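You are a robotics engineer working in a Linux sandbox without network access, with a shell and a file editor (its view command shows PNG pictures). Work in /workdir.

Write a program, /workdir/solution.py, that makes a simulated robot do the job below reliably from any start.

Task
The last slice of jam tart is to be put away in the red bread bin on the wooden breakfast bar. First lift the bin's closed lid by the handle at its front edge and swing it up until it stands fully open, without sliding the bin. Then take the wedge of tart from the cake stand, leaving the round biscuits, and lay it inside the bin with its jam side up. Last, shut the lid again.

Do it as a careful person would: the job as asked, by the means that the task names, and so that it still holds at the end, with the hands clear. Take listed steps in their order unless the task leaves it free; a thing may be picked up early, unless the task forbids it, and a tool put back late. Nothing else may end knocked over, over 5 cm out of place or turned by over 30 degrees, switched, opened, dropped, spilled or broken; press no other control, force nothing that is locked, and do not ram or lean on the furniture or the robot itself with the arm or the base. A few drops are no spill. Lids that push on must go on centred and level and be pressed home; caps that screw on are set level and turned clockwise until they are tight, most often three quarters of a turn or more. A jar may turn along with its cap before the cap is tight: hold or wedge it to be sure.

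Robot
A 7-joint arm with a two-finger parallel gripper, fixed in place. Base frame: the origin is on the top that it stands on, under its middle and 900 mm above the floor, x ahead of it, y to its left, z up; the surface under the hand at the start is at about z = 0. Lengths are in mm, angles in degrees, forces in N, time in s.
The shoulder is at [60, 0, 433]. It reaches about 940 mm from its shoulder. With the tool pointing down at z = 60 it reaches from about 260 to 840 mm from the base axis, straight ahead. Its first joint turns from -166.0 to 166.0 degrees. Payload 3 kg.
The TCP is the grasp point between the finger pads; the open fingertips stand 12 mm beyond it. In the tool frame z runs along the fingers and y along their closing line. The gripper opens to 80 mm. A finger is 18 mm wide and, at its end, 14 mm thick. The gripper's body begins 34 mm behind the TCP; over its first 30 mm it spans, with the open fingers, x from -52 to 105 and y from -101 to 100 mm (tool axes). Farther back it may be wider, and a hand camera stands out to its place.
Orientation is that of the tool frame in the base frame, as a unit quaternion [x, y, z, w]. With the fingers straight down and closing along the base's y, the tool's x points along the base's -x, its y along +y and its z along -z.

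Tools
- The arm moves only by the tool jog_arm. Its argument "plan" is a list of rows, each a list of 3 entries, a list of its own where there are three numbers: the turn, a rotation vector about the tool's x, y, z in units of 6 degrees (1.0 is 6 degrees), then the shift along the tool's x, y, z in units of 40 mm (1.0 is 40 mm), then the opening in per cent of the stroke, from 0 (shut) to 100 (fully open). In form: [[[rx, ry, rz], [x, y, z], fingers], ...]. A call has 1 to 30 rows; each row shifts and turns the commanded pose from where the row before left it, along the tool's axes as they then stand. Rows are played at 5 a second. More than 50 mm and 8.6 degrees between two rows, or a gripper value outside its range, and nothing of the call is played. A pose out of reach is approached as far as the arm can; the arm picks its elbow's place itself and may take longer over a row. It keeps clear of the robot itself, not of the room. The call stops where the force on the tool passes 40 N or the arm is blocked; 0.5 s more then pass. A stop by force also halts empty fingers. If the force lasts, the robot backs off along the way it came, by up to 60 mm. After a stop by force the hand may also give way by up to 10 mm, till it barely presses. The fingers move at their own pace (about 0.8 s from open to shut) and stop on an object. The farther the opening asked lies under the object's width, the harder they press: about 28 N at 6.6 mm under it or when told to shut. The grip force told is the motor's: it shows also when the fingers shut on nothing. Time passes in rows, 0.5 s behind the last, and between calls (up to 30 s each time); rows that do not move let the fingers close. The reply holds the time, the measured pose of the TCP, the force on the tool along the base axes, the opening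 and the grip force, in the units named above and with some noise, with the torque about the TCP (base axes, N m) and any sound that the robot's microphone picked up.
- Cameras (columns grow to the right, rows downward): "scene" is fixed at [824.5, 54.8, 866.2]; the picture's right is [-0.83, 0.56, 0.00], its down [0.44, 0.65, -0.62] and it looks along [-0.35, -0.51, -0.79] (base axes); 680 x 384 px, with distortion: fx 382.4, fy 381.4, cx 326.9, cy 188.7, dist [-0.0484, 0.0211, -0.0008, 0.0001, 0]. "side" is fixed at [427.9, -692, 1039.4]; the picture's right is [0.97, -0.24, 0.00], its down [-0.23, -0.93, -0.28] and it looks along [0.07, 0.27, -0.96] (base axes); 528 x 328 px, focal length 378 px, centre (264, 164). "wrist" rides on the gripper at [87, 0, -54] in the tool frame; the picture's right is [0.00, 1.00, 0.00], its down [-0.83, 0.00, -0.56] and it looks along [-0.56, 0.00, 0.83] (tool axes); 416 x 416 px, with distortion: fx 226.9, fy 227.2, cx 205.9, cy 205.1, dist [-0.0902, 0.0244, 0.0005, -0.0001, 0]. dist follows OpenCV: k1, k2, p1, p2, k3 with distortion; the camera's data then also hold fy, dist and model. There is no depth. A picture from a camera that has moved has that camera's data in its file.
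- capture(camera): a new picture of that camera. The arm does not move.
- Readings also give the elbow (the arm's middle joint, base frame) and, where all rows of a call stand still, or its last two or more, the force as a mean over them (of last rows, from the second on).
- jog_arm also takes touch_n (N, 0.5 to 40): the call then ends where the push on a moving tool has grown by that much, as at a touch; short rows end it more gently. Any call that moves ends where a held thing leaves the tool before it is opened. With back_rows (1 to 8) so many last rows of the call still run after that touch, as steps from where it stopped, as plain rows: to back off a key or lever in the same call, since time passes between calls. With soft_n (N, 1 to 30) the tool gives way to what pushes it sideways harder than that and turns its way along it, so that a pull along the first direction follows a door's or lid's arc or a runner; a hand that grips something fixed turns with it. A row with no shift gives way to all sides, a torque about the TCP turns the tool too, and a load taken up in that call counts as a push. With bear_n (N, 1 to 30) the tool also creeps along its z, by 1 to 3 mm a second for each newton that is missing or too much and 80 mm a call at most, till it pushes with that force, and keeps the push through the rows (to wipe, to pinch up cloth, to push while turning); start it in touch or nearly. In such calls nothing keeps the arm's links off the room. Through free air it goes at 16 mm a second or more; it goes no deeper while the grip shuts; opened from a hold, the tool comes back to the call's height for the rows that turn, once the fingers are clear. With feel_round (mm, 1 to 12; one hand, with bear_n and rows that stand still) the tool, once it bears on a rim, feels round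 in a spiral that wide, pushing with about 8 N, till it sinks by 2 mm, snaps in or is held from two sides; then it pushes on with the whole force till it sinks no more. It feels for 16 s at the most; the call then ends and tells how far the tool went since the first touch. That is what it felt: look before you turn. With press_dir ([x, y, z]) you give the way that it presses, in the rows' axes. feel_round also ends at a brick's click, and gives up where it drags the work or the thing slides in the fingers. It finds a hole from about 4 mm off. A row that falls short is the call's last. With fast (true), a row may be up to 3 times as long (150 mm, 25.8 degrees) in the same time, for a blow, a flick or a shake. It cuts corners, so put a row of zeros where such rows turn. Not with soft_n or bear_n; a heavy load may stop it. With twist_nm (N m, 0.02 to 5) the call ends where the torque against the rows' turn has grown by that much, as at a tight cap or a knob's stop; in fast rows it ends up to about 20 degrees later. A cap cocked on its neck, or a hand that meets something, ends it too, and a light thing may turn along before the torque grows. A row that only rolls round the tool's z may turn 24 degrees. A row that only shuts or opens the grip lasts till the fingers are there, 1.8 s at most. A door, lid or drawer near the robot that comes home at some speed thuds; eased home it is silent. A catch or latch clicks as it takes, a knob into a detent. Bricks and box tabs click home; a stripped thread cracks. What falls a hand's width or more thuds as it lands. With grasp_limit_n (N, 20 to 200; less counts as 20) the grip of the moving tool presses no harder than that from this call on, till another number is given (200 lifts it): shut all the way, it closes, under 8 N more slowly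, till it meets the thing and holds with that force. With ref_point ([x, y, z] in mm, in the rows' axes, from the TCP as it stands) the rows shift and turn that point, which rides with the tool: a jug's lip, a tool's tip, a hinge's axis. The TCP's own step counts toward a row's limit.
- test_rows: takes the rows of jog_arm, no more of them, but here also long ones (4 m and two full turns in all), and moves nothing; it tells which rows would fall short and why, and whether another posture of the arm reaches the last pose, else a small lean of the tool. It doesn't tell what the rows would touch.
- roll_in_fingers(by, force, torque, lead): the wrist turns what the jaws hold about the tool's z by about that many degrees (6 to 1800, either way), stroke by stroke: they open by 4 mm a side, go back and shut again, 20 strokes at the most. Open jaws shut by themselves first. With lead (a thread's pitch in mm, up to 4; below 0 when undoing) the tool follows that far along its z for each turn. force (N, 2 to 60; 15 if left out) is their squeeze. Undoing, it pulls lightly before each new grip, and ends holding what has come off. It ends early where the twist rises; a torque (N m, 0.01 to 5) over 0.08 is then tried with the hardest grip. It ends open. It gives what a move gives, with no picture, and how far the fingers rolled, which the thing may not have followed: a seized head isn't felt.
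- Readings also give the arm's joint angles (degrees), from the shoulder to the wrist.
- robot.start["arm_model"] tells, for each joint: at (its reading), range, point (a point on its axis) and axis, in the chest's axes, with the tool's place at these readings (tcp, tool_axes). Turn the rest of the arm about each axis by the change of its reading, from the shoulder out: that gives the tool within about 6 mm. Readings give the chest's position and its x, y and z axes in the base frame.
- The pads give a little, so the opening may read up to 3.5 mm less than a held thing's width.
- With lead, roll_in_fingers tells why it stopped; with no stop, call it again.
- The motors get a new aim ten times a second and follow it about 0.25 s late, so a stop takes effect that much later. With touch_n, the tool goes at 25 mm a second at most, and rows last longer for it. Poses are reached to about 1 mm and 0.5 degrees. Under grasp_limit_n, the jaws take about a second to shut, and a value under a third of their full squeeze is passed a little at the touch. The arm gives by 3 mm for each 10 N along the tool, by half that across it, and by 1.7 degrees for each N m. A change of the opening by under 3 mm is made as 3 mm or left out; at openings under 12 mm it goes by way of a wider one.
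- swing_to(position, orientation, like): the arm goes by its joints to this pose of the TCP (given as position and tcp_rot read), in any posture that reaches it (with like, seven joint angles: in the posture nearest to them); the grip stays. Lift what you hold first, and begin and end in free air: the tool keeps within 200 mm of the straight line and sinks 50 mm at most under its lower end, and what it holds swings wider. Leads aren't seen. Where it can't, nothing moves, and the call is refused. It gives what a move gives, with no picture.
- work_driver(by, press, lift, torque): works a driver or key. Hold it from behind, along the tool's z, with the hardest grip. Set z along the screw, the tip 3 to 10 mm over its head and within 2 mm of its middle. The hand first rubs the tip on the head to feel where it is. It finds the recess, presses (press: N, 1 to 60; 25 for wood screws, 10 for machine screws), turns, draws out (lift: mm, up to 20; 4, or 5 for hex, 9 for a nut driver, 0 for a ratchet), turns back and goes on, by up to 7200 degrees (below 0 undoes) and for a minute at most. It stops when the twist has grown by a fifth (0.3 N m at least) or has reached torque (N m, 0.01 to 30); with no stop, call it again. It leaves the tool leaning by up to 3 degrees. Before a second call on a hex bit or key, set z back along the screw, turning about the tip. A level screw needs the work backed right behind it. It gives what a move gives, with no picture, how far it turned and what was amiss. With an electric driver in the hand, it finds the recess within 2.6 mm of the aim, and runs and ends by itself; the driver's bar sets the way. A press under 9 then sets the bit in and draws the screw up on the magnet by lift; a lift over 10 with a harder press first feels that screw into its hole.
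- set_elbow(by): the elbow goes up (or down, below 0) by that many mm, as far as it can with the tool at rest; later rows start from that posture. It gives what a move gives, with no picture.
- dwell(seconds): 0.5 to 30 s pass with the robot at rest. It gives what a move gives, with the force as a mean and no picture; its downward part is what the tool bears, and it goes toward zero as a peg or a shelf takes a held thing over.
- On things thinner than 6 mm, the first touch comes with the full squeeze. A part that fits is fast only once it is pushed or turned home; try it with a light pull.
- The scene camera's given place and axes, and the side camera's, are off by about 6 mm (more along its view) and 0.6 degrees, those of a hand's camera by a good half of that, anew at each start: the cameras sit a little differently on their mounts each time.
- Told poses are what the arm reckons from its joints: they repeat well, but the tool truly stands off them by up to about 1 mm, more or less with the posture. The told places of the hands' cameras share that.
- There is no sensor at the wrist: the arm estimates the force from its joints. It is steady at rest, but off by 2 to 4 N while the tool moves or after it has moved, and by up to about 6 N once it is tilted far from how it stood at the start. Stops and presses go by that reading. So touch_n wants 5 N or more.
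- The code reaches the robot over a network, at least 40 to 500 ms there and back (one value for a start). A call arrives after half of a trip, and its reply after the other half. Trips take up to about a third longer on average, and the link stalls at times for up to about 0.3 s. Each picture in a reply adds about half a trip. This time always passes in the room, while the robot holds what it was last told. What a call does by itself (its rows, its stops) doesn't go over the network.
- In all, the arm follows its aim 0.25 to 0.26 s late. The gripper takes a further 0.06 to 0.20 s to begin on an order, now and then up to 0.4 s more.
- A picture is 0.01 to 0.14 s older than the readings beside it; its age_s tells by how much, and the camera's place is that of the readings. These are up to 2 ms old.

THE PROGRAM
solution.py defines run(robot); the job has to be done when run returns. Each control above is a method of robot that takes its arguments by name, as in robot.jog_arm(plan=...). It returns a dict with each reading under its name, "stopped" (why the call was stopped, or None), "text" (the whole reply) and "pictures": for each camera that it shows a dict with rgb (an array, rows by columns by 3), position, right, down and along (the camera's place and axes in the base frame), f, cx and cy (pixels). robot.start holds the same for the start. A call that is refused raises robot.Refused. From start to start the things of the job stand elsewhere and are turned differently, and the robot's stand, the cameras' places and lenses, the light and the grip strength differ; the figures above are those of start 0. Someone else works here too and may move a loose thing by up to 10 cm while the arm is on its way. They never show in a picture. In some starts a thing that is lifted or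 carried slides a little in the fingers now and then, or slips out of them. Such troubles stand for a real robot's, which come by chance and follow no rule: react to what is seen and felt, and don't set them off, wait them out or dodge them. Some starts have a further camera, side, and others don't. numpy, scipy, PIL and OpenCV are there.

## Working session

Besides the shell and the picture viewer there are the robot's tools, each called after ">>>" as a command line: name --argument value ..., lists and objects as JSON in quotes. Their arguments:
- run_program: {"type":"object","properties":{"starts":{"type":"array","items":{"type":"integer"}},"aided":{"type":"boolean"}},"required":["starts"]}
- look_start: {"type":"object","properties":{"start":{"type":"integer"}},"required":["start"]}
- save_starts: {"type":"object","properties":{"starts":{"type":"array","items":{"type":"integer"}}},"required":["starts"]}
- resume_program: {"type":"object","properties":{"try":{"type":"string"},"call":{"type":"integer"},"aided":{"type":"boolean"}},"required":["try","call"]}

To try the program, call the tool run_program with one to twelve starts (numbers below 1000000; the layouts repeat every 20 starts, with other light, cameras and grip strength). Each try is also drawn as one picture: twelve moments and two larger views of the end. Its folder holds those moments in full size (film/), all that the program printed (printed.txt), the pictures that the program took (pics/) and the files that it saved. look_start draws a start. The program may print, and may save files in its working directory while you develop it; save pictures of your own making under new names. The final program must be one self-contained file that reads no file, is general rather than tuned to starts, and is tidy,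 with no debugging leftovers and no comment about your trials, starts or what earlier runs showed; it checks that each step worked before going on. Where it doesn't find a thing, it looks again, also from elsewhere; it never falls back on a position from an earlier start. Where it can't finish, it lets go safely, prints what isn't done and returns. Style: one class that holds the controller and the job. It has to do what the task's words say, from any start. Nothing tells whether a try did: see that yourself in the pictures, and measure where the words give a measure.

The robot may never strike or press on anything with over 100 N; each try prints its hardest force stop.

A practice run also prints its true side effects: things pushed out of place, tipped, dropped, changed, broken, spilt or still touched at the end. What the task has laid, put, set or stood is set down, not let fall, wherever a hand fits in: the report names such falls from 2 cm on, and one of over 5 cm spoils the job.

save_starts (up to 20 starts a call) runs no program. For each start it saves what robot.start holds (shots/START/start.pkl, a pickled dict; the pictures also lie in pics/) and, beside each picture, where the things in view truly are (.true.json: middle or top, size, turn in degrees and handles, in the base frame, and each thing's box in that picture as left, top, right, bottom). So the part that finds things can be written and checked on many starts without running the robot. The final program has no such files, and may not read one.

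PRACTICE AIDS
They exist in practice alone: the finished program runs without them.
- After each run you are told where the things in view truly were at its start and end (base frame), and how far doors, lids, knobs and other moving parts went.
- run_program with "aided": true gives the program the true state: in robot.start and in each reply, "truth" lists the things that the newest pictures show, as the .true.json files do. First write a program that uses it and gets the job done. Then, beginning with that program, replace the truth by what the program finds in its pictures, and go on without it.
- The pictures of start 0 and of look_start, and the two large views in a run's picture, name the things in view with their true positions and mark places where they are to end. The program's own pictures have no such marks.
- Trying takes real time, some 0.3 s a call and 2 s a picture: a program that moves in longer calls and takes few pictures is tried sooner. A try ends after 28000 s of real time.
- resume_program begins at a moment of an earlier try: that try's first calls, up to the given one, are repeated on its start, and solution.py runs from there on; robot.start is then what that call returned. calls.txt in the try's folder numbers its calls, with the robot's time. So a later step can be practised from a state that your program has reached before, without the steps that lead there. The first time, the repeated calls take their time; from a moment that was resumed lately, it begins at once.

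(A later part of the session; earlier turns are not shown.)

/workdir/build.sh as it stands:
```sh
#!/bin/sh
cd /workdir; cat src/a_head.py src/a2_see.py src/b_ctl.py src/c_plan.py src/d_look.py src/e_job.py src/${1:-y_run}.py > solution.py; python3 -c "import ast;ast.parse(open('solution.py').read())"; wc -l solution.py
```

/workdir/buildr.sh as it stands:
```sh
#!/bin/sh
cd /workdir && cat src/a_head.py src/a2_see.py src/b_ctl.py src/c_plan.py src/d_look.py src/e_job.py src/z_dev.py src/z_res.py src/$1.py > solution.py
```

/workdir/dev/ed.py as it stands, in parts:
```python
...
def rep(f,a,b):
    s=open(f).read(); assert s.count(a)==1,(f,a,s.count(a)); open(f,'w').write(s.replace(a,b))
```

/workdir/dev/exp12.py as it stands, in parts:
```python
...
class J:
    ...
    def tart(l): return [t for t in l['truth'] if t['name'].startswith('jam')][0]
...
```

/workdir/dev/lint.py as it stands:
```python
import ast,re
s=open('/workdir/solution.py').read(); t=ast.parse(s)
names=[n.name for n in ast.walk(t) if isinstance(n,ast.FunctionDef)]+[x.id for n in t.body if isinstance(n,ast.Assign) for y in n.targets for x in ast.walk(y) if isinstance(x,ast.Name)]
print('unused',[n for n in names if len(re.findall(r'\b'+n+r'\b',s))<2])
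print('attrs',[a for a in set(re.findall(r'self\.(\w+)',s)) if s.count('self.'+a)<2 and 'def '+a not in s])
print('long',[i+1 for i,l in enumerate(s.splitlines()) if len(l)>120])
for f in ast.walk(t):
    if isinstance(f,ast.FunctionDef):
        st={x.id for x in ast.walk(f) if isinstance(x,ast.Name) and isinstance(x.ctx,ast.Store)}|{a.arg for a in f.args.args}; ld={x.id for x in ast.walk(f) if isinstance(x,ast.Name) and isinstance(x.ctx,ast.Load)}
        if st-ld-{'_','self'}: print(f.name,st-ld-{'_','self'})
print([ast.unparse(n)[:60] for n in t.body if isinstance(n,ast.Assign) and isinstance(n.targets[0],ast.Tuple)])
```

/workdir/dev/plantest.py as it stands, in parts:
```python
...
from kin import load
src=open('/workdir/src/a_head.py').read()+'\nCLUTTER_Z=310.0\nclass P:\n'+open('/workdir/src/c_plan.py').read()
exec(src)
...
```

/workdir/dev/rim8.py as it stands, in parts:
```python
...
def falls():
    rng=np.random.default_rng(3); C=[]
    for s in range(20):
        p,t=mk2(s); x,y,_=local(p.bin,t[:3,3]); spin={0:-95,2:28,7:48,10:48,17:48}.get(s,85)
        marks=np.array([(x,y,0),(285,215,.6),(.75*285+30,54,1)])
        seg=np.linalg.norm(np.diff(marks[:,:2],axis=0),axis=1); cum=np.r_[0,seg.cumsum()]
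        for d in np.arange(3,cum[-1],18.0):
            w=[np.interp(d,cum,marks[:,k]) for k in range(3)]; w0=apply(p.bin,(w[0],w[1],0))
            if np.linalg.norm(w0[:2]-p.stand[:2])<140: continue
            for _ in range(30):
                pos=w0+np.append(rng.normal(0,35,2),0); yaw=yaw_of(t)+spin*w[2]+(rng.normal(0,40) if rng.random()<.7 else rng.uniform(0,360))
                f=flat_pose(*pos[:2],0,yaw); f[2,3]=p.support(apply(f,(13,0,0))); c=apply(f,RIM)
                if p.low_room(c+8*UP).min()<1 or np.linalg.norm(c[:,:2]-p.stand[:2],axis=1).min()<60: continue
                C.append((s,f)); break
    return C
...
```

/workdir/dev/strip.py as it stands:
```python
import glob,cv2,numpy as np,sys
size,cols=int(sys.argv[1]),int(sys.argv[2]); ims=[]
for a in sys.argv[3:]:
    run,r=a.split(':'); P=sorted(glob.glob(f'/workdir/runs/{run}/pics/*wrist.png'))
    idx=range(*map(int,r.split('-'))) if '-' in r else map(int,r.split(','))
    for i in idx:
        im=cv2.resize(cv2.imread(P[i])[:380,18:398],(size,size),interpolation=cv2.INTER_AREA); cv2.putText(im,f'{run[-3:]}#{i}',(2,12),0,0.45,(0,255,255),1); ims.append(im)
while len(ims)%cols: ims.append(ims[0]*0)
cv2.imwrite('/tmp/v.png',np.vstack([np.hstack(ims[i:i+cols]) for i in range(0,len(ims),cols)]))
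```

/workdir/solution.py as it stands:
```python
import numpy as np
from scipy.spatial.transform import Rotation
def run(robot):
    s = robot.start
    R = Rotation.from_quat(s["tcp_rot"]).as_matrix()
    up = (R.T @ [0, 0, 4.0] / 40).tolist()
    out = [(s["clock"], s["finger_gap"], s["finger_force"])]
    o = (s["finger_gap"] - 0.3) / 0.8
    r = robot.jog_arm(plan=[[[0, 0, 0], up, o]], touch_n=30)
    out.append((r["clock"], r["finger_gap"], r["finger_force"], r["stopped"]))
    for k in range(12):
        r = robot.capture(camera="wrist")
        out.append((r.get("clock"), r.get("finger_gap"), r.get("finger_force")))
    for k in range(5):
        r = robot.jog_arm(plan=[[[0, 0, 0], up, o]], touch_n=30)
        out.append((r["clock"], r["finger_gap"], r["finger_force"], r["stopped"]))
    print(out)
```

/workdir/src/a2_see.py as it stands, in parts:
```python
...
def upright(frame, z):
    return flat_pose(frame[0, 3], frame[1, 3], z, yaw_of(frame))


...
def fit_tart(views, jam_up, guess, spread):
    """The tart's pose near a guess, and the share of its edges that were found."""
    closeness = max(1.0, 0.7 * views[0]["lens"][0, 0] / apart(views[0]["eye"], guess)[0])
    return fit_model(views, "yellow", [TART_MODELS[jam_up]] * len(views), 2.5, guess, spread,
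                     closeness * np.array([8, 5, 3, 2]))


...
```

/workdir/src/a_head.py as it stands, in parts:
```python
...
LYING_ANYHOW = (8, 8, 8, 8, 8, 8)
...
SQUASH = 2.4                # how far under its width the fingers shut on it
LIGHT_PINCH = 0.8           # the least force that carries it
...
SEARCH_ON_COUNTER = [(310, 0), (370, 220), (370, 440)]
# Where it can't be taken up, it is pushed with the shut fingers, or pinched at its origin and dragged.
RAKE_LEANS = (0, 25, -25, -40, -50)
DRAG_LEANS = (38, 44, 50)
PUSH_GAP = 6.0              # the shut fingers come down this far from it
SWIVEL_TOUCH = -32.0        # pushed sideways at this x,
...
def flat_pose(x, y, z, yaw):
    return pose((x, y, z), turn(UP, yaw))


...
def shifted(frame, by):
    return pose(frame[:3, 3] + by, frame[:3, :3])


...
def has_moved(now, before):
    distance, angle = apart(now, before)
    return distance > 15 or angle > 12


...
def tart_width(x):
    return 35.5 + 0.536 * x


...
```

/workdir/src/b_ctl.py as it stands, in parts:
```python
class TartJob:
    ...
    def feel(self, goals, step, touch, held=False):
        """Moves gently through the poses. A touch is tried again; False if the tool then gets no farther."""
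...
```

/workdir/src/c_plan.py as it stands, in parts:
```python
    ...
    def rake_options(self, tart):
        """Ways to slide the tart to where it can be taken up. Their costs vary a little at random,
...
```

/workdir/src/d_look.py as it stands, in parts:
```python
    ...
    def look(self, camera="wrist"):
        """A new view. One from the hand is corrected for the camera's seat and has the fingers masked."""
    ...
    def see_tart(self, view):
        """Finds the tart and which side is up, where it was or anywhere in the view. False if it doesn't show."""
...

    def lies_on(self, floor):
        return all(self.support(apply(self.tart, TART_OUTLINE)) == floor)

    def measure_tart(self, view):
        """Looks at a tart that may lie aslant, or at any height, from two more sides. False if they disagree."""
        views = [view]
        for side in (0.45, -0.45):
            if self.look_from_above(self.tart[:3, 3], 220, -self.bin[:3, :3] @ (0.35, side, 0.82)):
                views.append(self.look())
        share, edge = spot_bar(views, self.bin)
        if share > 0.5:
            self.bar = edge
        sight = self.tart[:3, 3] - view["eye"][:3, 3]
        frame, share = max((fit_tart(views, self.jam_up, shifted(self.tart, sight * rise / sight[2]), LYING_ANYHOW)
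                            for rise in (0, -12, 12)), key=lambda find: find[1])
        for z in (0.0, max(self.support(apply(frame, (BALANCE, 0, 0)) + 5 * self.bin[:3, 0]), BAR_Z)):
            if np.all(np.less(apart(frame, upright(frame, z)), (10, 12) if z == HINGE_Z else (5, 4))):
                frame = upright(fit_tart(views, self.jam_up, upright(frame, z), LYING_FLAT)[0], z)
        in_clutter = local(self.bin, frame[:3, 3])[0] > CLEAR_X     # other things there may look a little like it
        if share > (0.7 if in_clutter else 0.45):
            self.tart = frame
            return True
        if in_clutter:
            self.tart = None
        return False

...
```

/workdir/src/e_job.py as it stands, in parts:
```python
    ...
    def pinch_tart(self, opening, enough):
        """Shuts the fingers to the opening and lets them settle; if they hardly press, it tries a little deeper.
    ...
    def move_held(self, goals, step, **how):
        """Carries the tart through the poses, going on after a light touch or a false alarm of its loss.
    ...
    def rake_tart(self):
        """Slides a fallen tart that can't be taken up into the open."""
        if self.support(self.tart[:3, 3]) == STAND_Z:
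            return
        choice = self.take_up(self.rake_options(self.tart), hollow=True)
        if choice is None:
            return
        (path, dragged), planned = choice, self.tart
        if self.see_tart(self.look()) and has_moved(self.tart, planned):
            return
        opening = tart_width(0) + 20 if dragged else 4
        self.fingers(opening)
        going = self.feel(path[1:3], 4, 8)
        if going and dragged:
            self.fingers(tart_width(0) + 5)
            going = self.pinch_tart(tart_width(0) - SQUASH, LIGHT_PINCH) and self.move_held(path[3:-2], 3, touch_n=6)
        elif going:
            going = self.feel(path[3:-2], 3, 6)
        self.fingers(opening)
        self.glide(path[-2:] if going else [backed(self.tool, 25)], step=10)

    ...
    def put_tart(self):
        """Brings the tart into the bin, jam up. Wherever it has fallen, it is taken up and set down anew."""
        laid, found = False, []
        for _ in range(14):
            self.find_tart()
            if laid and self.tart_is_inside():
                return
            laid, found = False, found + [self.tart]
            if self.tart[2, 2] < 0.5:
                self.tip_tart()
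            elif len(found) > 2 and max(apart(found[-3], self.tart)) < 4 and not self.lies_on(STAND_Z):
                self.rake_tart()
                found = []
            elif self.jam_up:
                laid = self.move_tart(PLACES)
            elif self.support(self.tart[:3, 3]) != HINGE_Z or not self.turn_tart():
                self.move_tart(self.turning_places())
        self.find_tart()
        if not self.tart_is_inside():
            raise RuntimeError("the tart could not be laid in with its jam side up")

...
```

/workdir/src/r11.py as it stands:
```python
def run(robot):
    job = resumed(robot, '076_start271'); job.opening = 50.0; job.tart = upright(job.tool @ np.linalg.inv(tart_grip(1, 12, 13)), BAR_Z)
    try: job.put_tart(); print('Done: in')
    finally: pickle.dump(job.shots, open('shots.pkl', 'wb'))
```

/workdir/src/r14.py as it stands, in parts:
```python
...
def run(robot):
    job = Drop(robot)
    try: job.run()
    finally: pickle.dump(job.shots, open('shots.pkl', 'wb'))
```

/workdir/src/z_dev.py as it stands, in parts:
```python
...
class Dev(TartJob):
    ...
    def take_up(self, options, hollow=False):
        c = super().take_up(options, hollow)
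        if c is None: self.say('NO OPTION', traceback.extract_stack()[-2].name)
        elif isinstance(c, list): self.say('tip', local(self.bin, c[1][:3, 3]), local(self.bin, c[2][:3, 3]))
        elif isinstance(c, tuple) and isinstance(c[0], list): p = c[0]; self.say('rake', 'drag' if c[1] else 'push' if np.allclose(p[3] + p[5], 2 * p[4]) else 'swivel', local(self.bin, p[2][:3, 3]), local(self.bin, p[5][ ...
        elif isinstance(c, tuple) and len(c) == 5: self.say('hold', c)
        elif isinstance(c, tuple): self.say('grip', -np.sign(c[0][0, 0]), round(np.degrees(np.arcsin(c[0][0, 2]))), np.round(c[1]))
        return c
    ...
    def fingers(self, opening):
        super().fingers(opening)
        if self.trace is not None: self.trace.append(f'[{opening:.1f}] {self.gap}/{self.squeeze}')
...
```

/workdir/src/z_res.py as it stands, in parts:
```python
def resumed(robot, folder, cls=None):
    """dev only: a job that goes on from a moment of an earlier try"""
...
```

```bash
cd /workdir && cat dev/ed.py && python3 - <<'E'
import sys; sys.path.insert(0,'dev')
from ed import *
rep('a_head.py','''# Where it can't be taken up, it is pushed with the shut fingers, or pinched at its origin and dragged.
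RAKE_LEANS = (0, 25, -25, -40, -50)
DRAG_LEANS = (38, 44, 50)
''','''# Where it can't be taken up, it is pushed with the shut fingers, or pinched near its origin and dragged.
RAKE_LEANS = (0, 25, -25, -40, -50)
DRAG_LEANS = (38, 44, 50)
DRAG_WIDTH = 32.5           # its width at that pinch
''')
rep('e_job.py','''        choice = self.take_up(self.rake_options(self.tart), hollow=True)
        if choice is None:
            return
        (path, dragged), planned = choice, self.tart
        if self.see_tart(self.look()) and has_moved(self.tart, planned):
            return
        opening = tart_width(0) + 20 if dragged else 4
        self.fingers(opening)
        going = self.feel(path[1:3], 4, 8)
        if going and dragged:
            self.fingers(tart_width(0) + 5)
            going = self.pinch_tart(tart_width(0) - SQUASH, LIGHT_PINCH) and self.move_held(path[3:-2], 3, touch_n=6)
''','''        choice = self.take_up(self.rake_options(self.tart), hollow=True)
        if choice is None or self.tart_is_elsewhere():
            return
        path, dragged = choice
        opening = DRAG_WIDTH + 23 if dragged else 4
        self.fingers(opening)
        going = self.feel(path[1:3], 4, 8)
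        if going and dragged:
            self.fingers(DRAG_WIDTH + 5)
            going = self.pinch_tart(DRAG_WIDTH - SQUASH, LIGHT_PINCH) and self.move_held(path[3:-2], 3, touch_n=6)
''')
rep('e_job.py','for _ in range(14):','for _ in range(30):')
rep('d_look.py','''        sight = self.tart[:3, 3] - view["eye"][:3, 3]
        frame, share = max((fit_tart(views, self.jam_up, shifted(self.tart, sight * rise / sight[2]), LYING_ANYHOW)
''','''        frame, share = max((fit_tart(views, self.jam_up, along_sight(view, self.tart, rise), LYING_ANYHOW)
''')
rep('d_look.py','''    def lies_on(self, floor):
''','''    def tart_is_elsewhere(self):
        """Whether a new view shows that the tart was moved. One view doesn't tell its height, so that is kept."""
        view, before = self.look(), self.tart
        if self.see_tart(view):
            self.tart = along_sight(view, self.tart, before[2, 3] - self.tart[2, 3])
        return has_moved(upright(self.tart, 0), upright(before, 0))

    def lies_on(self, floor):
''')
E
grep -n "^def " src/a2_see.py; sed -n '/^def on_level/,/^def /p;/^def upright/,/^def /p' src/a2_see.py
```

```text
def sub(f,a,b,new):
    s=open(f).read(); i=s.index(a); j=s.index(b,i) if b else len(s); open(f,'w').write(s[:i]+new+s[j:])
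def rep(f,a,b):
    s=open(f).read(); assert s.count(a)==1,(f,a,s.count(a)); open(f,'w').write(s.replace(a,b))
5:def view_of(picture):
18:def pixels(view, points):
23:def rays(view, spots):
27:def sample(image, spots):
32:def nudge(six):
37:def along_edges(edges, spacing):
47:def across(view, seen, points, directions):
54:def find_edges(image, spots, normals, reach):
68:def fit_edges(views, channel, edges, seen, spread, reaches):
102:def solid(points, shade):
112:def prism(profile, axis, low, high, shade):
116:def cast(model, eye, ways):
128:def shades(model, view, seen, spots):
132:def outline(model, spacing, view, seen):
147:def fit_model(views, channel, models, spacing, guess, spread, reaches):
156:def ground_plan(view, channel, centre, half, cell):
164:def on_level(view, spot, z):
172:def pad_edges(gap):
178:def mask_hand(view, seen, gap):
189:def arc(radius, first, last, count):
194:def bin_model(lid):
209:def upright(frame, z):
213:def red_patches(view):
226:def spot_bin(view, lid):
242:def lid_angle(view, frame, expected):
265:def spot_bar(views, frame):
279:def spot_stand(view, centre, half):
297:def tart_models():
325:def tart_plan():
338:def tart_guesses(view, z):
355:def fit_tart(views, jam_up, guess, spread):
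362:def edgewise_guesses(view, channel):
386:def spot_edgewise(views):
399:def has_tart_colours(view, jam_up, frame):
414:def tart_matches(view, jam_up, frames):
def on_level(view, spot, z):
    """The place at height z that shows at a spot."""
    way = view["eye"][:3, :3] @ rays(view, np.asarray(spot, float))
    return view["eye"][:3, 3] + way * (z - view["eye"][2, 3]) / min(way[2], -1e-3)


# ---------------------------------------------------------------- the hand in its own camera

def pad_edges(gap):
def upright(frame, z):
    return flat_pose(frame[0, 3], frame[1, 3], z, yaw_of(frame))


def red_patches(view):Traceback (most recent call last):
  File "<stdin>", line 3, in <module>
  File "/workdir/dev/ed.py", line 4, in rep
    s=open(f).read(); assert s.count(a)==1,(f,a,s.count(a)); open(f,'w').write(s.replace(a,b))
      ~~~~^^^
FileNotFoundError: [Errno 2] No such file or directory: 'a_head.py'
```

```bash
cd /workdir/src && python3 - <<'E'
import sys; sys.path.insert(0,'../dev')
from ed import *
rep('a_head.py','''# Where it can't be taken up, it is pushed with the shut fingers, or pinched at its origin and dragged.
RAKE_LEANS = (0, 25, -25, -40, -50)
DRAG_LEANS = (38, 44, 50)
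''','''# Where it can't be taken up, it is pushed with the shut fingers, or pinched near its origin and dragged.
RAKE_LEANS = (0, 25, -25, -40, -50)
DRAG_LEANS = (38, 44, 50)
DRAG_WIDTH = 32.5           # its width at that pinch
''')
rep('e_job.py','''        choice = self.take_up(self.rake_options(self.tart), hollow=True)
        if choice is None:
            return
        (path, dragged), planned = choice, self.tart
        if self.see_tart(self.look()) and has_moved(self.tart, planned):
            return
        opening = tart_width(0) + 20 if dragged else 4
        self.fingers(opening)
        going = self.feel(path[1:3], 4, 8)
        if going and dragged:
            self.fingers(tart_width(0) + 5)
            going = self.pinch_tart(tart_width(0) - SQUASH, LIGHT_PINCH) and self.move_held(path[3:-2], 3, touch_n=6)
''','''        choice = self.take_up(self.rake_options(self.tart), hollow=True)
        if choice is None or self.tart_is_elsewhere():
            return
        path, dragged = choice
        opening = DRAG_WIDTH + 23 if dragged else 4
        self.fingers(opening)
        going = self.feel(path[1:3], 4, 8)
        if going and dragged:
            self.fingers(DRAG_WIDTH + 5)
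            going = self.pinch_tart(DRAG_WIDTH - SQUASH, LIGHT_PINCH) and self.move_held(path[3:-2], 3, touch_n=6)
''')
rep('e_job.py','for _ in range(14):','for _ in range(30):')
rep('d_look.py','''        sight = self.tart[:3, 3] - view["eye"][:3, 3]
        frame, share = max((fit_tart(views, self.jam_up, shifted(self.tart, sight * rise / sight[2]), LYING_ANYHOW)
''','''        frame, share = max((fit_tart(views, self.jam_up, along_sight(view, self.tart, rise), LYING_ANYHOW)
''')
rep('d_look.py','''    def lies_on(self, floor):
''','''    def tart_is_elsewhere(self):
        """Whether a new view shows that the tart was moved. One view doesn't tell its height, so that is kept."""
        view, before = self.look(), self.tart
        if self.see_tart(view):
            self.tart = along_sight(view, self.tart, before[2, 3] - self.tart[2, 3])
        return has_moved(upright(self.tart, 0), upright(before, 0))

    def lies_on(self, floor):
''')
rep('a2_see.py','''

# ---------------------------------------------------------------- the hand in its own camera
''','''

def along_sight(view, frame, rise):
    """The frame, raised by so much along the line on which the view sees it."""
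    sight = frame[:3, 3] - view["eye"][:3, 3]
    return shifted(frame, sight * rise / sight[2])


# ---------------------------------------------------------------- the hand in its own camera
''')
E
cat > r15.py <<'E'
def run(robot):
    job = resumed(robot, '085_start1'); job.opening = 80.0; job.tart = job.bin @ flat_pose(164, 392, 20, 119)
    try: job.put_tart(); print('Done: in')
    finally: pickle.dump(job.shots, open('shots.pkl', 'wb'))
E
cd .. && ./buildr.sh r15
```

```text
(no output)
```

>>> resume_program --try "085_start1" --call 141 --aided true

```text
start 1: the program ran to its end; ended at 508 s after 207 calls; force stops 0; side effects: tart slice broken; picture: runs/094_start1/film.png
truly, at the start (base frame, mm): bread bin lid middle [499.0, 530.0, 136.0], turned to -0.0 degrees (shut 0.0, open 78.0); jam tart slice middle [854.0, 146.0, 109.0], turned -35.0 degrees; bread bin middle [546.0, 576.0, 113.0], turned -46.0 degrees; nutcracker lever middle [-51.0, 367.0, 180.0], turned to 0.1 degrees (shut 0.0, open 55.0); walnut middle [149.0, 191.0, 21.0], turned 172.0 degrees; walnut middle [194.0, 199.0, 21.0], turned 48.0 degrees; lever nutcracker middle [-31.0, 335.0, 39.0], turned 33.0 degrees; walnut middle [169.0, 168.0, 21.0], turned -45.0 degrees; nut dish middle [163.0, 173.0, 14.0], turned -47.0 degrees; walnut middle [144.0, 144.0, 19.0], turned -153.0 degrees; walnut middle [185.0, 140.0, 20.0], turned -48.0 degrees
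truly, at the end (base frame, mm): bread bin lid middle [635.0, 664.0, 160.0], turned to 78.0 degrees (shut 0.0, open 78.0); jam tart slice middle [517.0, 547.0, 39.0], turned 46.0 degrees; bread bin top [553.0, 583.0, 30.0], turned -46.0 degrees; bread bin middle [546.0, 576.0, 113.0], turned -46.0 degrees; calculator key 7 middle [427.0, 120.0, 16.0], slid to -0.0 (shut 0.0, open 3.0); calculator key 8 middle [445.0, 105.0, 16.0], slid to -0.0 (shut 0.0, open 3.0)
truly, parts that move: bread bin lid turns from 0 (shut) to 78 (open) degrees: -0 at the start, -0 to 78 on the way, 78 at the end; nutcracker lever turns from 0 (shut) to 55 (open) degrees: 0.1 at the start, 0.1 to 0.1 on the way, 0.1 at the end; calculator divide key slides from 0 (shut) to 3 (open) mm: -0 at the start, -0 to -0 on the way, -0 at the end; calculator key 9 slides from 0 (shut) to 3 (open) mm: -0 at the start, -0 to -0 on the way, -0 at the end; calculator key 8 slides from 0 (shut) to 3 (open) mm: -0 at the start, -0 to -0 on the way, -0 at the end; calculator times key slides from 0 (shut) to 3 (open) mm: -0 at the start, -0 to -0 on the way, -0 at the end; calculator key 7 slides from 0 (shut) to 3 (open) mm: -0 at the start, -0 to -0 on the way, -0 at the end; calculator key 6 slides from 0 (shut) to 3 (open) mm: -0 at the start, -0 to -0 on the way, -0 at the end
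Done: in
```

```bash
cd /workdir && grep -E "measured|rake |tip |NO OPTION|grip|LOST|pinch|reach False" runs/094_start1/log.txt | sed -E 's/ err .*//; s/ asked.*(\/[0-9.-]+)$/ \1/; s/  +/ /g' | cut -c1-110
```

```text
204 measured True [164.5 392.3 20. ] head 119 up [0. 0.] true tilt 0
204 NO OPTION move_tart
218 rake drag [172.4 378.1 37.4] [245.2 325.2 37.4] lean 44 room 7.0
236 pinch True W 30.1 /1.2
248 LOST at [630.9 205. 36.2]
269 measured True [180.9 386.7 20. ] head 126 up [0. 0.] true tilt 0
269 NO OPTION move_tart
284 rake drag [190.5 373.5 37.4] [243.2 300.6 37.4] lean 44 room 14.0
299 pinch True W 30.1 /0.9
311 LOST at [615.2 224. 36.4]
333 measured True [185.5 380. 20. ] head 126 up [0. 0.] true tilt 0
333 NO OPTION move_tart
346 rake drag [194.9 366.8 37.4] [247.4 293.6 37.4] lean 44 room 13.0
361 pinch True W 30.1 /1.0
373 LOST at [607.5 225.5 37.1]
395 measured True [213.7 340.7 20. ] head 126 up [0. 0.] true tilt 0
399 grip 1.0 12 [ 54. 85. 290. 56. 0.]
428 pinch True W 40.1 /0.8
448 measured True [213.5 340.9 20. ] head 126 up [0. 0.] true tilt 0
452 grip 1.0 12 [ 54. 85. 290. 56. 0.]
482 pinch True W 38.7 /0.5
```

```bash
cd /workdir && ./build.sh && python3 dev/lint.py; cp -r src bak/src_095
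```

```text
1705 solution.py
unused ['__init__']
attrs []
long []
['TART_GRID, TART_PARTS = tart_plan()']
```

>>> run_program --starts '[280,281,282,283,284,285,286,287,288,289]'

```text
start 280: the program ran to its end; ended at 159 s after 95 calls; force stops 0; side effects: none; picture: runs/095_start280/film.png
truly, at the start (base frame, mm): bread bin lid middle [674.0, -382.0, 136.0], turned to -0.0 degrees (shut 0.0, open 78.0); jam tart slice middle [382.0, -660.0, 109.0], turned -117.0 degrees; bread bin middle [730.0, -417.0, 113.0], turned -122.0 degrees; calculator key 7 middle [293.0, -244.0, 16.0], slid to -0.0 (shut 0.0, open 3.0); calculator key 8 middle [280.0, -264.0, 16.0], slid to -0.0 (shut 0.0, open 3.0); calculator key 4 middle [272.0, -231.0, 16.0], slid to -0.0 (shut 0.0, open 3.0); calculator key 9 middle [268.0, -285.0, 16.0], slid to -0.0 (shut 0.0, open 3.0); calculator key 5 middle [259.0, -252.0, 16.0], slid to -0.0 (shut 0.0, open 3.0); calculator divide key middle [256.0, -305.0, 16.0], slid to -0.0 (shut 0.0, open 3.0); calculator key 6 middle [247.0, -272.0, 16.0], slid to -0.0 (shut 0.0, open 3.0); calculator key 1 middle [251.0, -218.0, 16.0], slid to -0.0 (shut 0.0, open 3.0)
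truly, at the end (base frame, mm): bread bin lid middle [674.0, -382.0, 136.0], turned to -0.0 degrees (shut 0.0, open 78.0); jam tart slice middle [699.0, -399.0, 39.0], turned -29.0 degrees; bread bin middle [730.0, -417.0, 113.0], turned -122.0 degrees
truly, parts that move: bread bin lid turns from 0 (shut) to 78 (open) degrees: -0 at the start, -0 to 78 on the way, -0 at the end; calculator key 7 slides from 0 (shut) to 3 (open) mm: -0 at the start, -0 to -0 on the way, -0 at the end; calculator key 8 slides from 0 (shut) to 3 (open) mm: -0 at the start, -0 to -0 on the way, -0 at the end; calculator key 4 slides from 0 (shut) to 3 (open) mm: -0 at the start, -0 to -0 on the way, -0 at the end; calculator key 9 slides from 0 (shut) to 3 (open) mm: -0 at the start, -0 to -0 on the way, -0 at the end; calculator key 5 slides from 0 (shut) to 3 (open) mm: -0 at the start, -0 to -0 on the way, -0 at the end; calculator divide key slides from 0 (shut) to 3 (open) mm: -0 at the start, -0 to -0 on the way, -0 at the end; calculator key 6 slides from 0 (shut) to 3 (open) mm: -0 at the start, -0 to -0 on the way, -0 at the end
Done: the tart lies in the bin and the lid is shut.

start 281: the program ran to its end; ended at 149 s after 89 calls; force stops 0; side effects: none; picture: runs/095_start281/film.png
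truly, at the start (base frame, mm): bread bin lid middle [499.0, 530.0, 136.0], turned to -0.0 degrees (shut 0.0, open 78.0); jam tart slice middle [854.0, 146.0, 109.0], turned -35.0 degrees; bread bin middle [546.0, 576.0, 113.0], turned -46.0 degrees; grater presser middle [456.0, -155.0, 196.0], turned to -0.0 degrees (shut 0.0, open 120.0); grater crank middle [449.0, -139.0, 121.0], turned to -0.0 degrees (shut 0.0, open 360.0); rotary cheese grater middle [430.0, -118.0, 99.0], turned -47.0 degrees; calculator plus key middle [436.0, 18.0, 16.0], slid to -0.0 (shut 0.0, open 3.0); calculator equals key middle [417.0, 33.0, 16.0], slid to -0.0 (shut 0.0, open 3.0); calculator minus key middle [451.0, 37.0, 16.0], slid to -0.0 (shut 0.0, open 3.0); calculator key 3 middle [433.0, 52.0, 16.0], slid to -0.0 (shut 0.0, open 3.0); calculator key 0 middle [399.0, 48.0, 16.0], slid to -0.0 (shut 0.0, open 3.0); calculator times key middle [467.0, 56.0, 16.0], slid to -0.0 (shut 0.0, open 3.0); calculator key 2 middle [414.0, 67.0, 16.0], slid to -0.0 (shut 0.0, open 3.0); calculator key 6 middle [448.0, 71.0, 16.0], slid to -0.0 (shut 0.0, open 3.0); calculator clear key middle [380.0, 64.0, 16.0], slid to -0.0 (shut 0.0, open 3.0); calculator divide key middle [482.0, 75.0, 16.0], slid to -0.0 (shut 0.0, open 3.0)
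truly, at the end (base frame, mm): bread bin lid middle [499.0, 530.0, 136.0], turned to -0.0 degrees (shut 0.0, open 78.0); jam tart slice middle [520.0, 547.0, 39.0], turned 47.0 degrees; bread bin middle [546.0, 576.0, 113.0], turned -46.0 degrees
truly, parts that move: bread bin lid turns from 0 (shut) to 78 (open) degrees: -0 at the start, -0 to 78 on the way, -0 at the end; grater presser turns from 0 (shut) to 120 (open) degrees: -0 at the start, -0 to -0 on the way, -0 at the end; grater crank turns from 0 (shut) to 360 (open) degrees: -0 at the start, -0 to -0 on the way, -0 at the end; calculator plus key slides from 0 (shut) to 3 (open) mm: -0 at the start, -0 to -0 on the way, -0 at the end; calculator equals key slides from 0 (shut) to 3 (open) mm: -0 at the start, -0 to -0 on the way, -0 at the end; calculator minus key slides from 0 (shut) to 3 (open) mm: -0 at the start, -0 to -0 on the way, -0 at the end; calculator key 3 slides from 0 (shut) to 3 (open) mm: -0 at the start, -0 to -0 on the way, -0 at the end; calculator key 0 slides from 0 (shut) to 3 (open) mm: -0 at the start, -0 to -0 on the way, -0 at the end
Done: the tart lies in the bin and the lid is shut.

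start 282: the program ran to its end; ended at 144 s after 90 calls; force stops 0; side effects: none; picture: runs/095_start282/film.png
truly, at the start (base frame, mm): bread bin lid middle [88.0, 744.0, 136.0], turned to -0.0 degrees (shut 0.0, open 78.0); jam tart slice middle [512.0, 713.0, 109.0], turned 5.0 degrees; bread bin middle [85.0, 810.0, 113.0], turned 3.0 degrees; nutcracker lever middle [-287.0, 239.0, 180.0], turned to 0.1 degrees (shut 0.0, open 55.0); lever nutcracker middle [-251.0, 228.0, 39.0], turned 73.0 degrees; walnut middle [-20.0, 236.0, 21.0], turned -147.0 degrees; walnut middle [8.0, 271.0, 21.0], turned 88.0 degrees
truly, at the end (base frame, mm): bread bin lid middle [88.0, 744.0, 136.0], turned to -0.0 degrees (shut 0.0, open 78.0); jam tart slice middle [87.0, 747.0, 39.0], turned 35.0 degrees; bread bin middle [85.0, 810.0, 113.0], turned 3.0 degrees
truly, parts that move: bread bin lid turns from 0 (shut) to 78 (open) degrees: -0 at the start, -0 to 78 on the way, -0 at the end; nutcracker lever turns from 0 (shut) to 55 (open) degrees: 0.1 at the start, 0.1 to 0.1 on the way, 0.1 at the end; calculator key 7 slides from 0 (shut) to 3 (open) mm: -0 at the start, -0 to -0 on the way, -0 at the end; calculator key 8 slides from 0 (shut) to 3 (open) mm: -0 at the start, -0 to -0 on the way, -0 at the end; calculator key 4 slides from 0 (shut) to 3 (open) mm: -0 at the start, -0 to -0 on the way, -0 at the end; calculator key 9 slides from 0 (shut) to 3 (open) mm: -0 at the start, -0 to -0 on the way, -0 at the end; calculator key 5 slides from 0 (shut) to 3 (open) mm: -0 at the start, -0 to -0 on the way, -0 at the end; calculator divide key slides from 0 (shut) to 3 (open) mm: -0 at the start, -0 to -0 on the way, -0 at the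 end
Done: the tart lies in the bin and the lid is shut.

start 283: the program ran to its end; ended at 140 s after 84 calls; force stops 0; side effects: none; picture: runs/095_start283/film.png
truly, at the start (base frame, mm): bread bin lid middle [371.0, 611.0, 136.0], turned to -0.0 degrees (shut 0.0, open 78.0); jam tart slice middle [707.0, 292.0, 109.0], turned -34.0 degrees; bread bin middle [410.0, 665.0, 113.0], turned -35.0 degrees; nutcracker lever middle [-115.0, 394.0, 180.0], turned to 0.1 degrees (shut 0.0, open 55.0); walnut middle [135.0, 233.0, 21.0], turned 49.0 degrees; walnut middle [91.0, 224.0, 21.0], turned 174.0 degrees; lever nutcracker middle [-94.0, 363.0, 39.0], turned 34.0 degrees; walnut middle [111.0, 202.0, 21.0], turned -43.0 degrees
truly, at the end (base frame, mm): bread bin lid middle [371.0, 610.0, 136.0], turned to -0.0 degrees (shut 0.0, open 78.0); jam tart slice middle [387.0, 631.0, 39.0], turned -123.0 degrees; bread bin middle [409.0, 664.0, 113.0], turned -35.0 degrees
truly, parts that move: bread bin lid turns from 0 (shut) to 78 (open) degrees: -0 at the start, -0 to 78 on the way, -0 at the end; nutcracker lever turns from 0 (shut) to 55 (open) degrees: 0.1 at the start, 0.1 to 0.1 on the way, 0.1 at the end; calculator key 7 slides from 0 (shut) to 3 (open) mm: -0 at the start, -0 to -0 on the way, -0 at the end; calculator key 4 slides from 0 (shut) to 3 (open) mm: -0 at the start, -0 to -0 on the way, -0 at the end; calculator key 8 slides from 0 (shut) to 3 (open) mm: -0 at the start, -0 to -0 on the way, -0 at the end; calculator key 1 slides from 0 (shut) to 3 (open) mm: -0 at the start, -0 to -0 on the way, -0 at the end; calculator key 5 slides from 0 (shut) to 3 (open) mm: -0 at the start, -0 to -0 on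 the way, -0 at the end; calculator key 9 slides from 0 (shut) to 3 (open) mm: -0 at the start, -0 to -0 on the way, -0 at the end
Done: the tart lies in the bin and the lid is shut.

start 284: the program ran to its end; ended at 125 s after 82 calls; force stops 0; side effects: none; picture: runs/095_start284/film.png
truly, at the start (base frame, mm): bread bin lid middle [417.0, 615.0, 136.0], turned to -0.0 degrees (shut 0.0, open 78.0); jam tart slice middle [733.0, 279.0, 109.0], turned -32.0 degrees; bread bin middle [464.0, 663.0, 113.0], turned -44.0 degrees
truly, at the end (base frame, mm): bread bin lid middle [418.0, 615.0, 136.0], turned to -0.0 degrees (shut 0.0, open 78.0); jam tart slice middle [434.0, 634.0, 39.0], turned -131.0 degrees; bread bin middle [464.0, 663.0, 113.0], turned -44.0 degrees
truly, parts that move: bread bin lid turns from 0 (shut) to 78 (open) degrees: -0 at the start, -0 to 78 on the way, -0 at the end; calculator key 7 slides from 0 (shut) to 3 (open) mm: -0 at the start, -0 to -0 on the way, -0 at the end; calculator key 4 slides from 0 (shut) to 3 (open) mm: -0 at the start, -0 to -0 on the way, -0 at the end; calculator key 8 slides from 0 (shut) to 3 (open) mm: -0 at the start, -0 to -0 on the way, -0 at the end; calculator key 1 slides from 0 (shut) to 3 (open) mm: -0 at the start, -0 to -0 on the way, -0 at the end; calculator key 5 slides from 0 (shut) to 3 (open) mm: -0 at the start, -0 to -0 on the way, -0 at the end; calculator key 9 slides from 0 (shut) to 3 (open) mm: -0 at the start, -0 to -0 on the way, -0 at the end; calculator key 6 slides from 0 (shut) to 3 (open) mm: -0 at the start, -0 to -0 on the way, -0 at the end
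Done: the tart lies in the bin and the lid is shut.

start 285: the program ran to its end; ended at 132 s after 86 calls; force stops 0; side effects: none; picture: runs/095_start285/film.png
truly, at the start (base frame, mm): bread bin lid middle [348.0, 655.0, 136.0], turned to -0.0 degrees (shut 0.0, open 78.0); jam tart slice middle [710.0, 272.0, 109.0], turned -35.0 degrees; bread bin middle [396.0, 700.0, 113.0], turned -47.0 degrees; nutcracker lever middle [-61.0, 347.0, 180.0], turned to 0.1 degrees (shut 0.0, open 55.0)
truly, at the end (base frame, mm): bread bin lid middle [348.0, 655.0, 136.0], turned to -0.0 degrees (shut 0.0, open 78.0); jam tart slice middle [364.0, 673.0, 39.0], turned -135.0 degrees; bread bin middle [396.0, 700.0, 113.0], turned -47.0 degrees
truly, parts that move: bread bin lid turns from 0 (shut) to 78 (open) degrees: -0 at the start, -0 to 78 on the way, -0 at the end; nutcracker lever turns from 0 (shut) to 55 (open) degrees: 0.1 at the start, 0.1 to 0.1 on the way, 0.1 at the end; calculator divide key slides from 0 (shut) to 3 (open) mm: -0 at the start, -0 to -0 on the way, -0 at the end; calculator key 9 slides from 0 (shut) to 3 (open) mm: -0 at the start, -0 to -0 on the way, -0 at the end; calculator key 8 slides from 0 (shut) to 3 (open) mm: -0 at the start, -0 to -0 on the way, -0 at the end; calculator key 7 slides from 0 (shut) to 3 (open) mm: -0 at the start, -0 to -0 on the way, -0 at the end; calculator times key slides from 0 (shut) to 3 (open) mm: -0 at the start, -0 to -0 on the way, -0 at the end; calculator key 6 slides from 0 (shut) to 3 (open) mm: -0 at the start, -0 to -0 on the way, -0 at the end
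Done: the tart lies in the bin and the lid is shut.

start 286: the program ran to its end; ended at 133 s after 87 calls; force stops 0; side effects: none; picture: runs/095_start286/film.png
truly, at the start (base frame, mm): bread bin lid middle [275.0, -216.0, 136.0], turned to -0.0 degrees (shut 0.0, open 78.0); jam tart slice middle [288.0, -677.0, 109.0], turned -73.0 degrees; bread bin middle [342.0, -211.0, 113.0], turned -85.0 degrees; dipped biscuit middle [334.0, -593.0, 106.0], turned -105.0 degrees; dipped biscuit middle [360.0, -612.0, 117.0], turned -105.0 degrees; chocolate chip biscuit middle [351.0, -651.0, 106.0], turned -105.0 degrees; cake stand middle [331.0, -655.0, 63.0], turned -85.0 degrees
truly, at the end (base frame, mm): bread bin lid middle [275.0, -216.0, 136.0], turned to -0.0 degrees (shut 0.0, open 78.0); jam tart slice middle [301.0, -216.0, 39.0], turned 7.0 degrees; bread bin middle [341.0, -211.0, 113.0], turned -85.0 degrees
truly, parts that move: bread bin lid turns from 0 (shut) to 78 (open) degrees: -0 at the start, -0 to 78 on the way, -0 at the end; calculator clear key slides from 0 (shut) to 3 (open) mm: -0 at the start, -0 to -0 on the way, -0 at the end; calculator equals key slides from 0 (shut) to 3 (open) mm: -0 at the start, -0 to -0 on the way, -0 at the end; nutcracker lever turns from 0 (shut) to 55 (open) degrees: 0.1 at the start, 0.1 to 0.1 on the way, 0.1 at the end; calculator divide key slides from 0 (shut) to 3 (open) mm: -0 at the start, -0 to -0 on the way, -0 at the end; calculator key 9 slides from 0 (shut) to 3 (open) mm: -0 at the start, -0 to -0 on the way, -0 at the end; calculator key 8 slides from 0 (shut) to 3 (open) mm: -0 at the start, -0 to -0 on the way, -0 at the end; calculator times key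 slides from 0 (shut) to 3 (open) mm: -0 at the start, -0 to -0 on the way, -0 at the end
Done: the tart lies in the bin and the lid is shut.

start 287: the program ran to its end; ended at 159 s after 97 calls; force stops 0; side effects: none; picture: runs/095_start287/film.png
truly, at the start (base frame, mm): bread bin lid middle [363.0, 678.0, 136.0], turned to -0.0 degrees (shut 0.0, open 78.0); jam tart slice middle [666.0, 330.0, 109.0], turned -34.0 degrees; bread bin middle [411.0, 724.0, 113.0], turned -46.0 degrees; nutcracker lever middle [-115.0, 394.0, 180.0], turned to 0.1 degrees (shut 0.0, open 55.0)
truly, at the end (base frame, mm): bread bin lid middle [363.0, 677.0, 136.0], turned to -0.0 degrees (shut 0.0, open 78.0); jam tart slice middle [369.0, 680.0, 39.0], turned 16.0 degrees; bread bin middle [411.0, 723.0, 113.0], turned -46.0 degrees
truly, parts that move: bread bin lid turns from 0 (shut) to 78 (open) degrees: -0 at the start, -0 to 78 on the way, -0 at the end; nutcracker lever turns from 0 (shut) to 55 (open) degrees: 0.1 at the start, 0.1 to 0.1 on the way, 0.1 at the end; calculator key 7 slides from 0 (shut) to 3 (open) mm: -0 at the start, -0 to -0 on the way, -0 at the end; calculator divide key slides from 0 (shut) to 3 (open) mm: -0 at the start, -0 to -0 on the way, -0 at the end; calculator key 9 slides from 0 (shut) to 3 (open) mm: -0 at the start, -0 to -0 on the way, -0 at the end; calculator key 8 slides from 0 (shut) to 3 (open) mm: -0 at the start, -0 to -0 on the way, -0 at the end; calculator times key slides from 0 (shut) to 3 (open) mm: -0 at the start, -0 to -0 on the way, -0 at the end; calculator key 6 slides from 0 (shut) to 3 (open) mm: -0 at the start, -0 to -0 on the way, -0 at the end
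Done: the tart lies in the bin and the lid is shut.

start 288: the program ran to its end; ended at 151 s after 85 calls; force stops 0; side effects: none; picture: runs/095_start288/film.png
truly, at the start (base frame, mm): bread bin lid middle [468.0, 515.0, 136.0], turned to -0.0 degrees (shut 0.0, open 78.0); jam tart slice middle [760.0, 150.0, 109.0], turned 131.0 degrees; bread bin top [528.0, 560.0, 30.0], turned -53.0 degrees; bread bin middle [521.0, 555.0, 113.0], turned -53.0 degrees; nutcracker lever middle [-33.0, 345.0, 180.0], turned to 0.1 degrees (shut 0.0, open 55.0)
truly, at the end (base frame, mm): bread bin lid middle [468.0, 515.0, 136.0], turned to -0.0 degrees (shut 0.0, open 78.0); jam tart slice middle [488.0, 529.0, 39.0], turned 38.0 degrees; bread bin top [528.0, 560.0, 30.0], turned -53.0 degrees; bread bin middle [521.0, 555.0, 113.0], turned -53.0 degrees
truly, parts that move: bread bin lid turns from 0 (shut) to 78 (open) degrees: -0 at the start, -0 to 78 on the way, -0 at the end; nutcracker lever turns from 0 (shut) to 55 (open) degrees: 0.1 at the start, 0.1 to 0.1 on the way, 0.1 at the end; calculator key 7 slides from 0 (shut) to 3 (open) mm: -0 at the start, -0 to -0 on the way, -0 at the end; calculator key 4 slides from 0 (shut) to 3 (open) mm: -0 at the start, -0 to -0 on the way, -0 at the end; calculator key 8 slides from 0 (shut) to 3 (open) mm: -0 at the start, -0 to -0 on the way, -0 at the end; calculator key 1 slides from 0 (shut) to 3 (open) mm: -0 at the start, -0 to -0 on the way, -0 at the end; calculator key 5 slides from 0 (shut) to 3 (open) mm: -0 at the start, -0 to -0 on the way, -0 at the end; calculator key 9 slides from 0 (shut) to 3 (open) mm: -0 at the start, -0 to -0 on the way, -0 at the end
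Done: the tart lies in the bin and the lid is shut.

start 289: the program ran to its end; ended at 319 s after 195 calls; force stops 0; side effects: none; picture: runs/095_start289/film.png
truly, at the start (base frame, mm): bread bin lid middle [350.0, 624.0, 136.0], turned to -0.0 degrees (shut 0.0, open 78.0); jam tart slice middle [674.0, 341.0, 109.0], turned -33.0 degrees; bread bin middle [395.0, 673.0, 113.0], turned -43.0 degrees; calculator key 7 middle [397.0, 150.0, 16.0], slid to -0.0 (shut 0.0, open 3.0); calculator key 4 middle [382.0, 131.0, 16.0], slid to -0.0 (shut 0.0, open 3.0); calculator key 1 middle [367.0, 111.0, 16.0], slid to -0.0 (shut 0.0, open 3.0); calculator key 8 middle [416.0, 136.0, 16.0], slid to -0.0 (shut 0.0, open 3.0); calculator key 5 middle [401.0, 116.0, 16.0], slid to -0.0 (shut 0.0, open 3.0); calculator clear key middle [353.0, 92.0, 16.0], slid to -0.0 (shut 0.0, open 3.0); calculator key 2 middle [387.0, 97.0, 16.0], slid to -0.0 (shut 0.0, open 3.0); calculator key 9 middle [435.0, 121.0, 16.0], slid to -0.0 (shut 0.0, open 3.0); walnut middle [161.0, 220.0, 21.0], turned 50.0 degrees; calculator key 6 middle [420.0, 102.0, 16.0], slid to -0.0 (shut 0.0, open 3.0); calculator key 0 middle [372.0, 77.0, 16.0], slid to -0.0 (shut 0.0, open 3.0); calculator middle [417.0, 117.0, 7.0], turned -37.0 degrees; calculator key 3 middle [406.0, 82.0, 16.0], slid to -0.0 (shut 0.0, open 3.0)
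truly, at the end (base frame, mm): bread bin lid middle [350.0, 624.0, 136.0], turned to -0.0 degrees (shut 0.0, open 78.0); jam tart slice middle [367.0, 643.0, 39.0], turned -130.0 degrees; bread bin middle [395.0, 673.0, 113.0], turned -43.0 degrees
truly, parts that move: bread bin lid turns from 0 (shut) to 78 (open) degrees: -0 at the start, -0 to 78 on the way, -0 at the end; calculator key 7 slides from 0 (shut) to 3 (open) mm: -0 at the start, -0 to -0 on the way, -0 at the end; calculator key 4 slides from 0 (shut) to 3 (open) mm: -0 at the start, -0 to -0 on the way, -0 at the end; calculator key 1 slides from 0 (shut) to 3 (open) mm: -0 at the start, -0 to -0 on the way, -0 at the end; calculator key 8 slides from 0 (shut) to 3 (open) mm: -0 at the start, -0 to -0 on the way, -0 at the end; calculator key 5 slides from 0 (shut) to 3 (open) mm: -0 at the start, -0 to -0 on the way, -0 at the end; calculator clear key slides from 0 (shut) to 3 (open) mm: -0 at the start, -0 to -0 on the way, -0 at the end; calculator key 2 slides from 0 (shut) to 3 (open) mm: -0 at the start, -0 to -0 on the way, -0 at the end
Done: the tart lies in the bin and the lid is shut.
```

```bash
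cd /workdir && cat dev/ends.sh && dev/ends.sh 095; grep -c . runs/095_start289/calls.txt; ls runs/095_start289/pics | grep png | wc -l
```

```text
#!/bin/sh
# usage: ends.sh NNN  -> the last look at the slice before the lid is shut, for each try
cd /workdir; a=""
for d in runs/$1_start*; do n=$(ls $d/pics/*_wrist.png | wc -l); a="$a $(basename $d):$((n-5))"; done
echo $a; python3 dev/strip.py 330 4 $a
095_start280:18 095_start281:15 095_start282:15 095_start283:15 095_start284:15 095_start285:15 095_start286:15 095_start287:18 095_start288:15 095_start289:36
195
45
```

View /tmp/v.png

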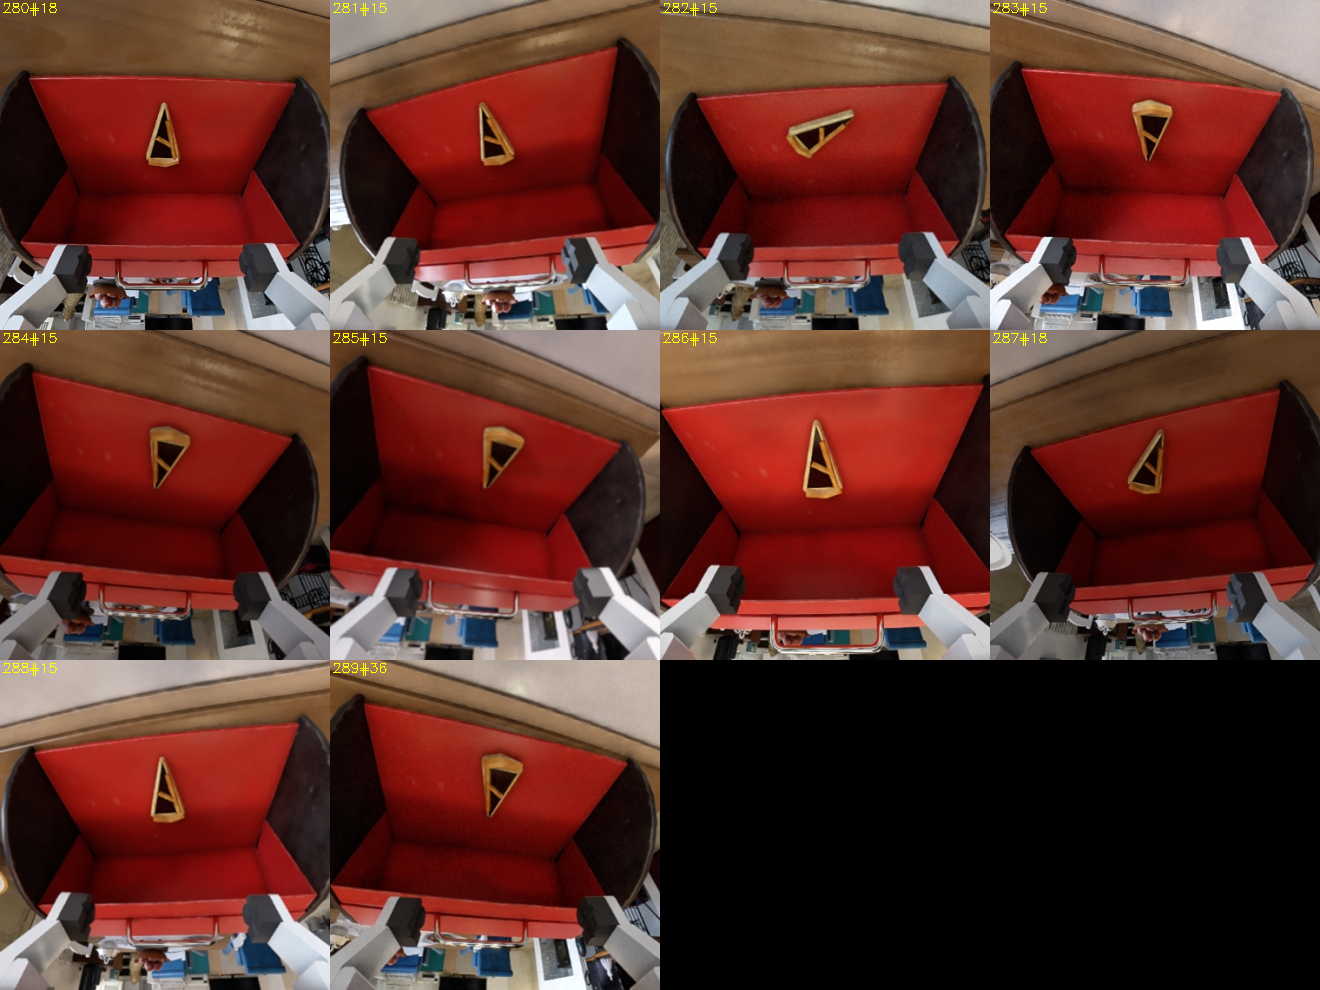

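```bash
cd /workdir && python3 dev/strip.py 165 8 095_start280:6-13 095_start287:6-13 095_start289:6-37
```

```text
(no output)
```

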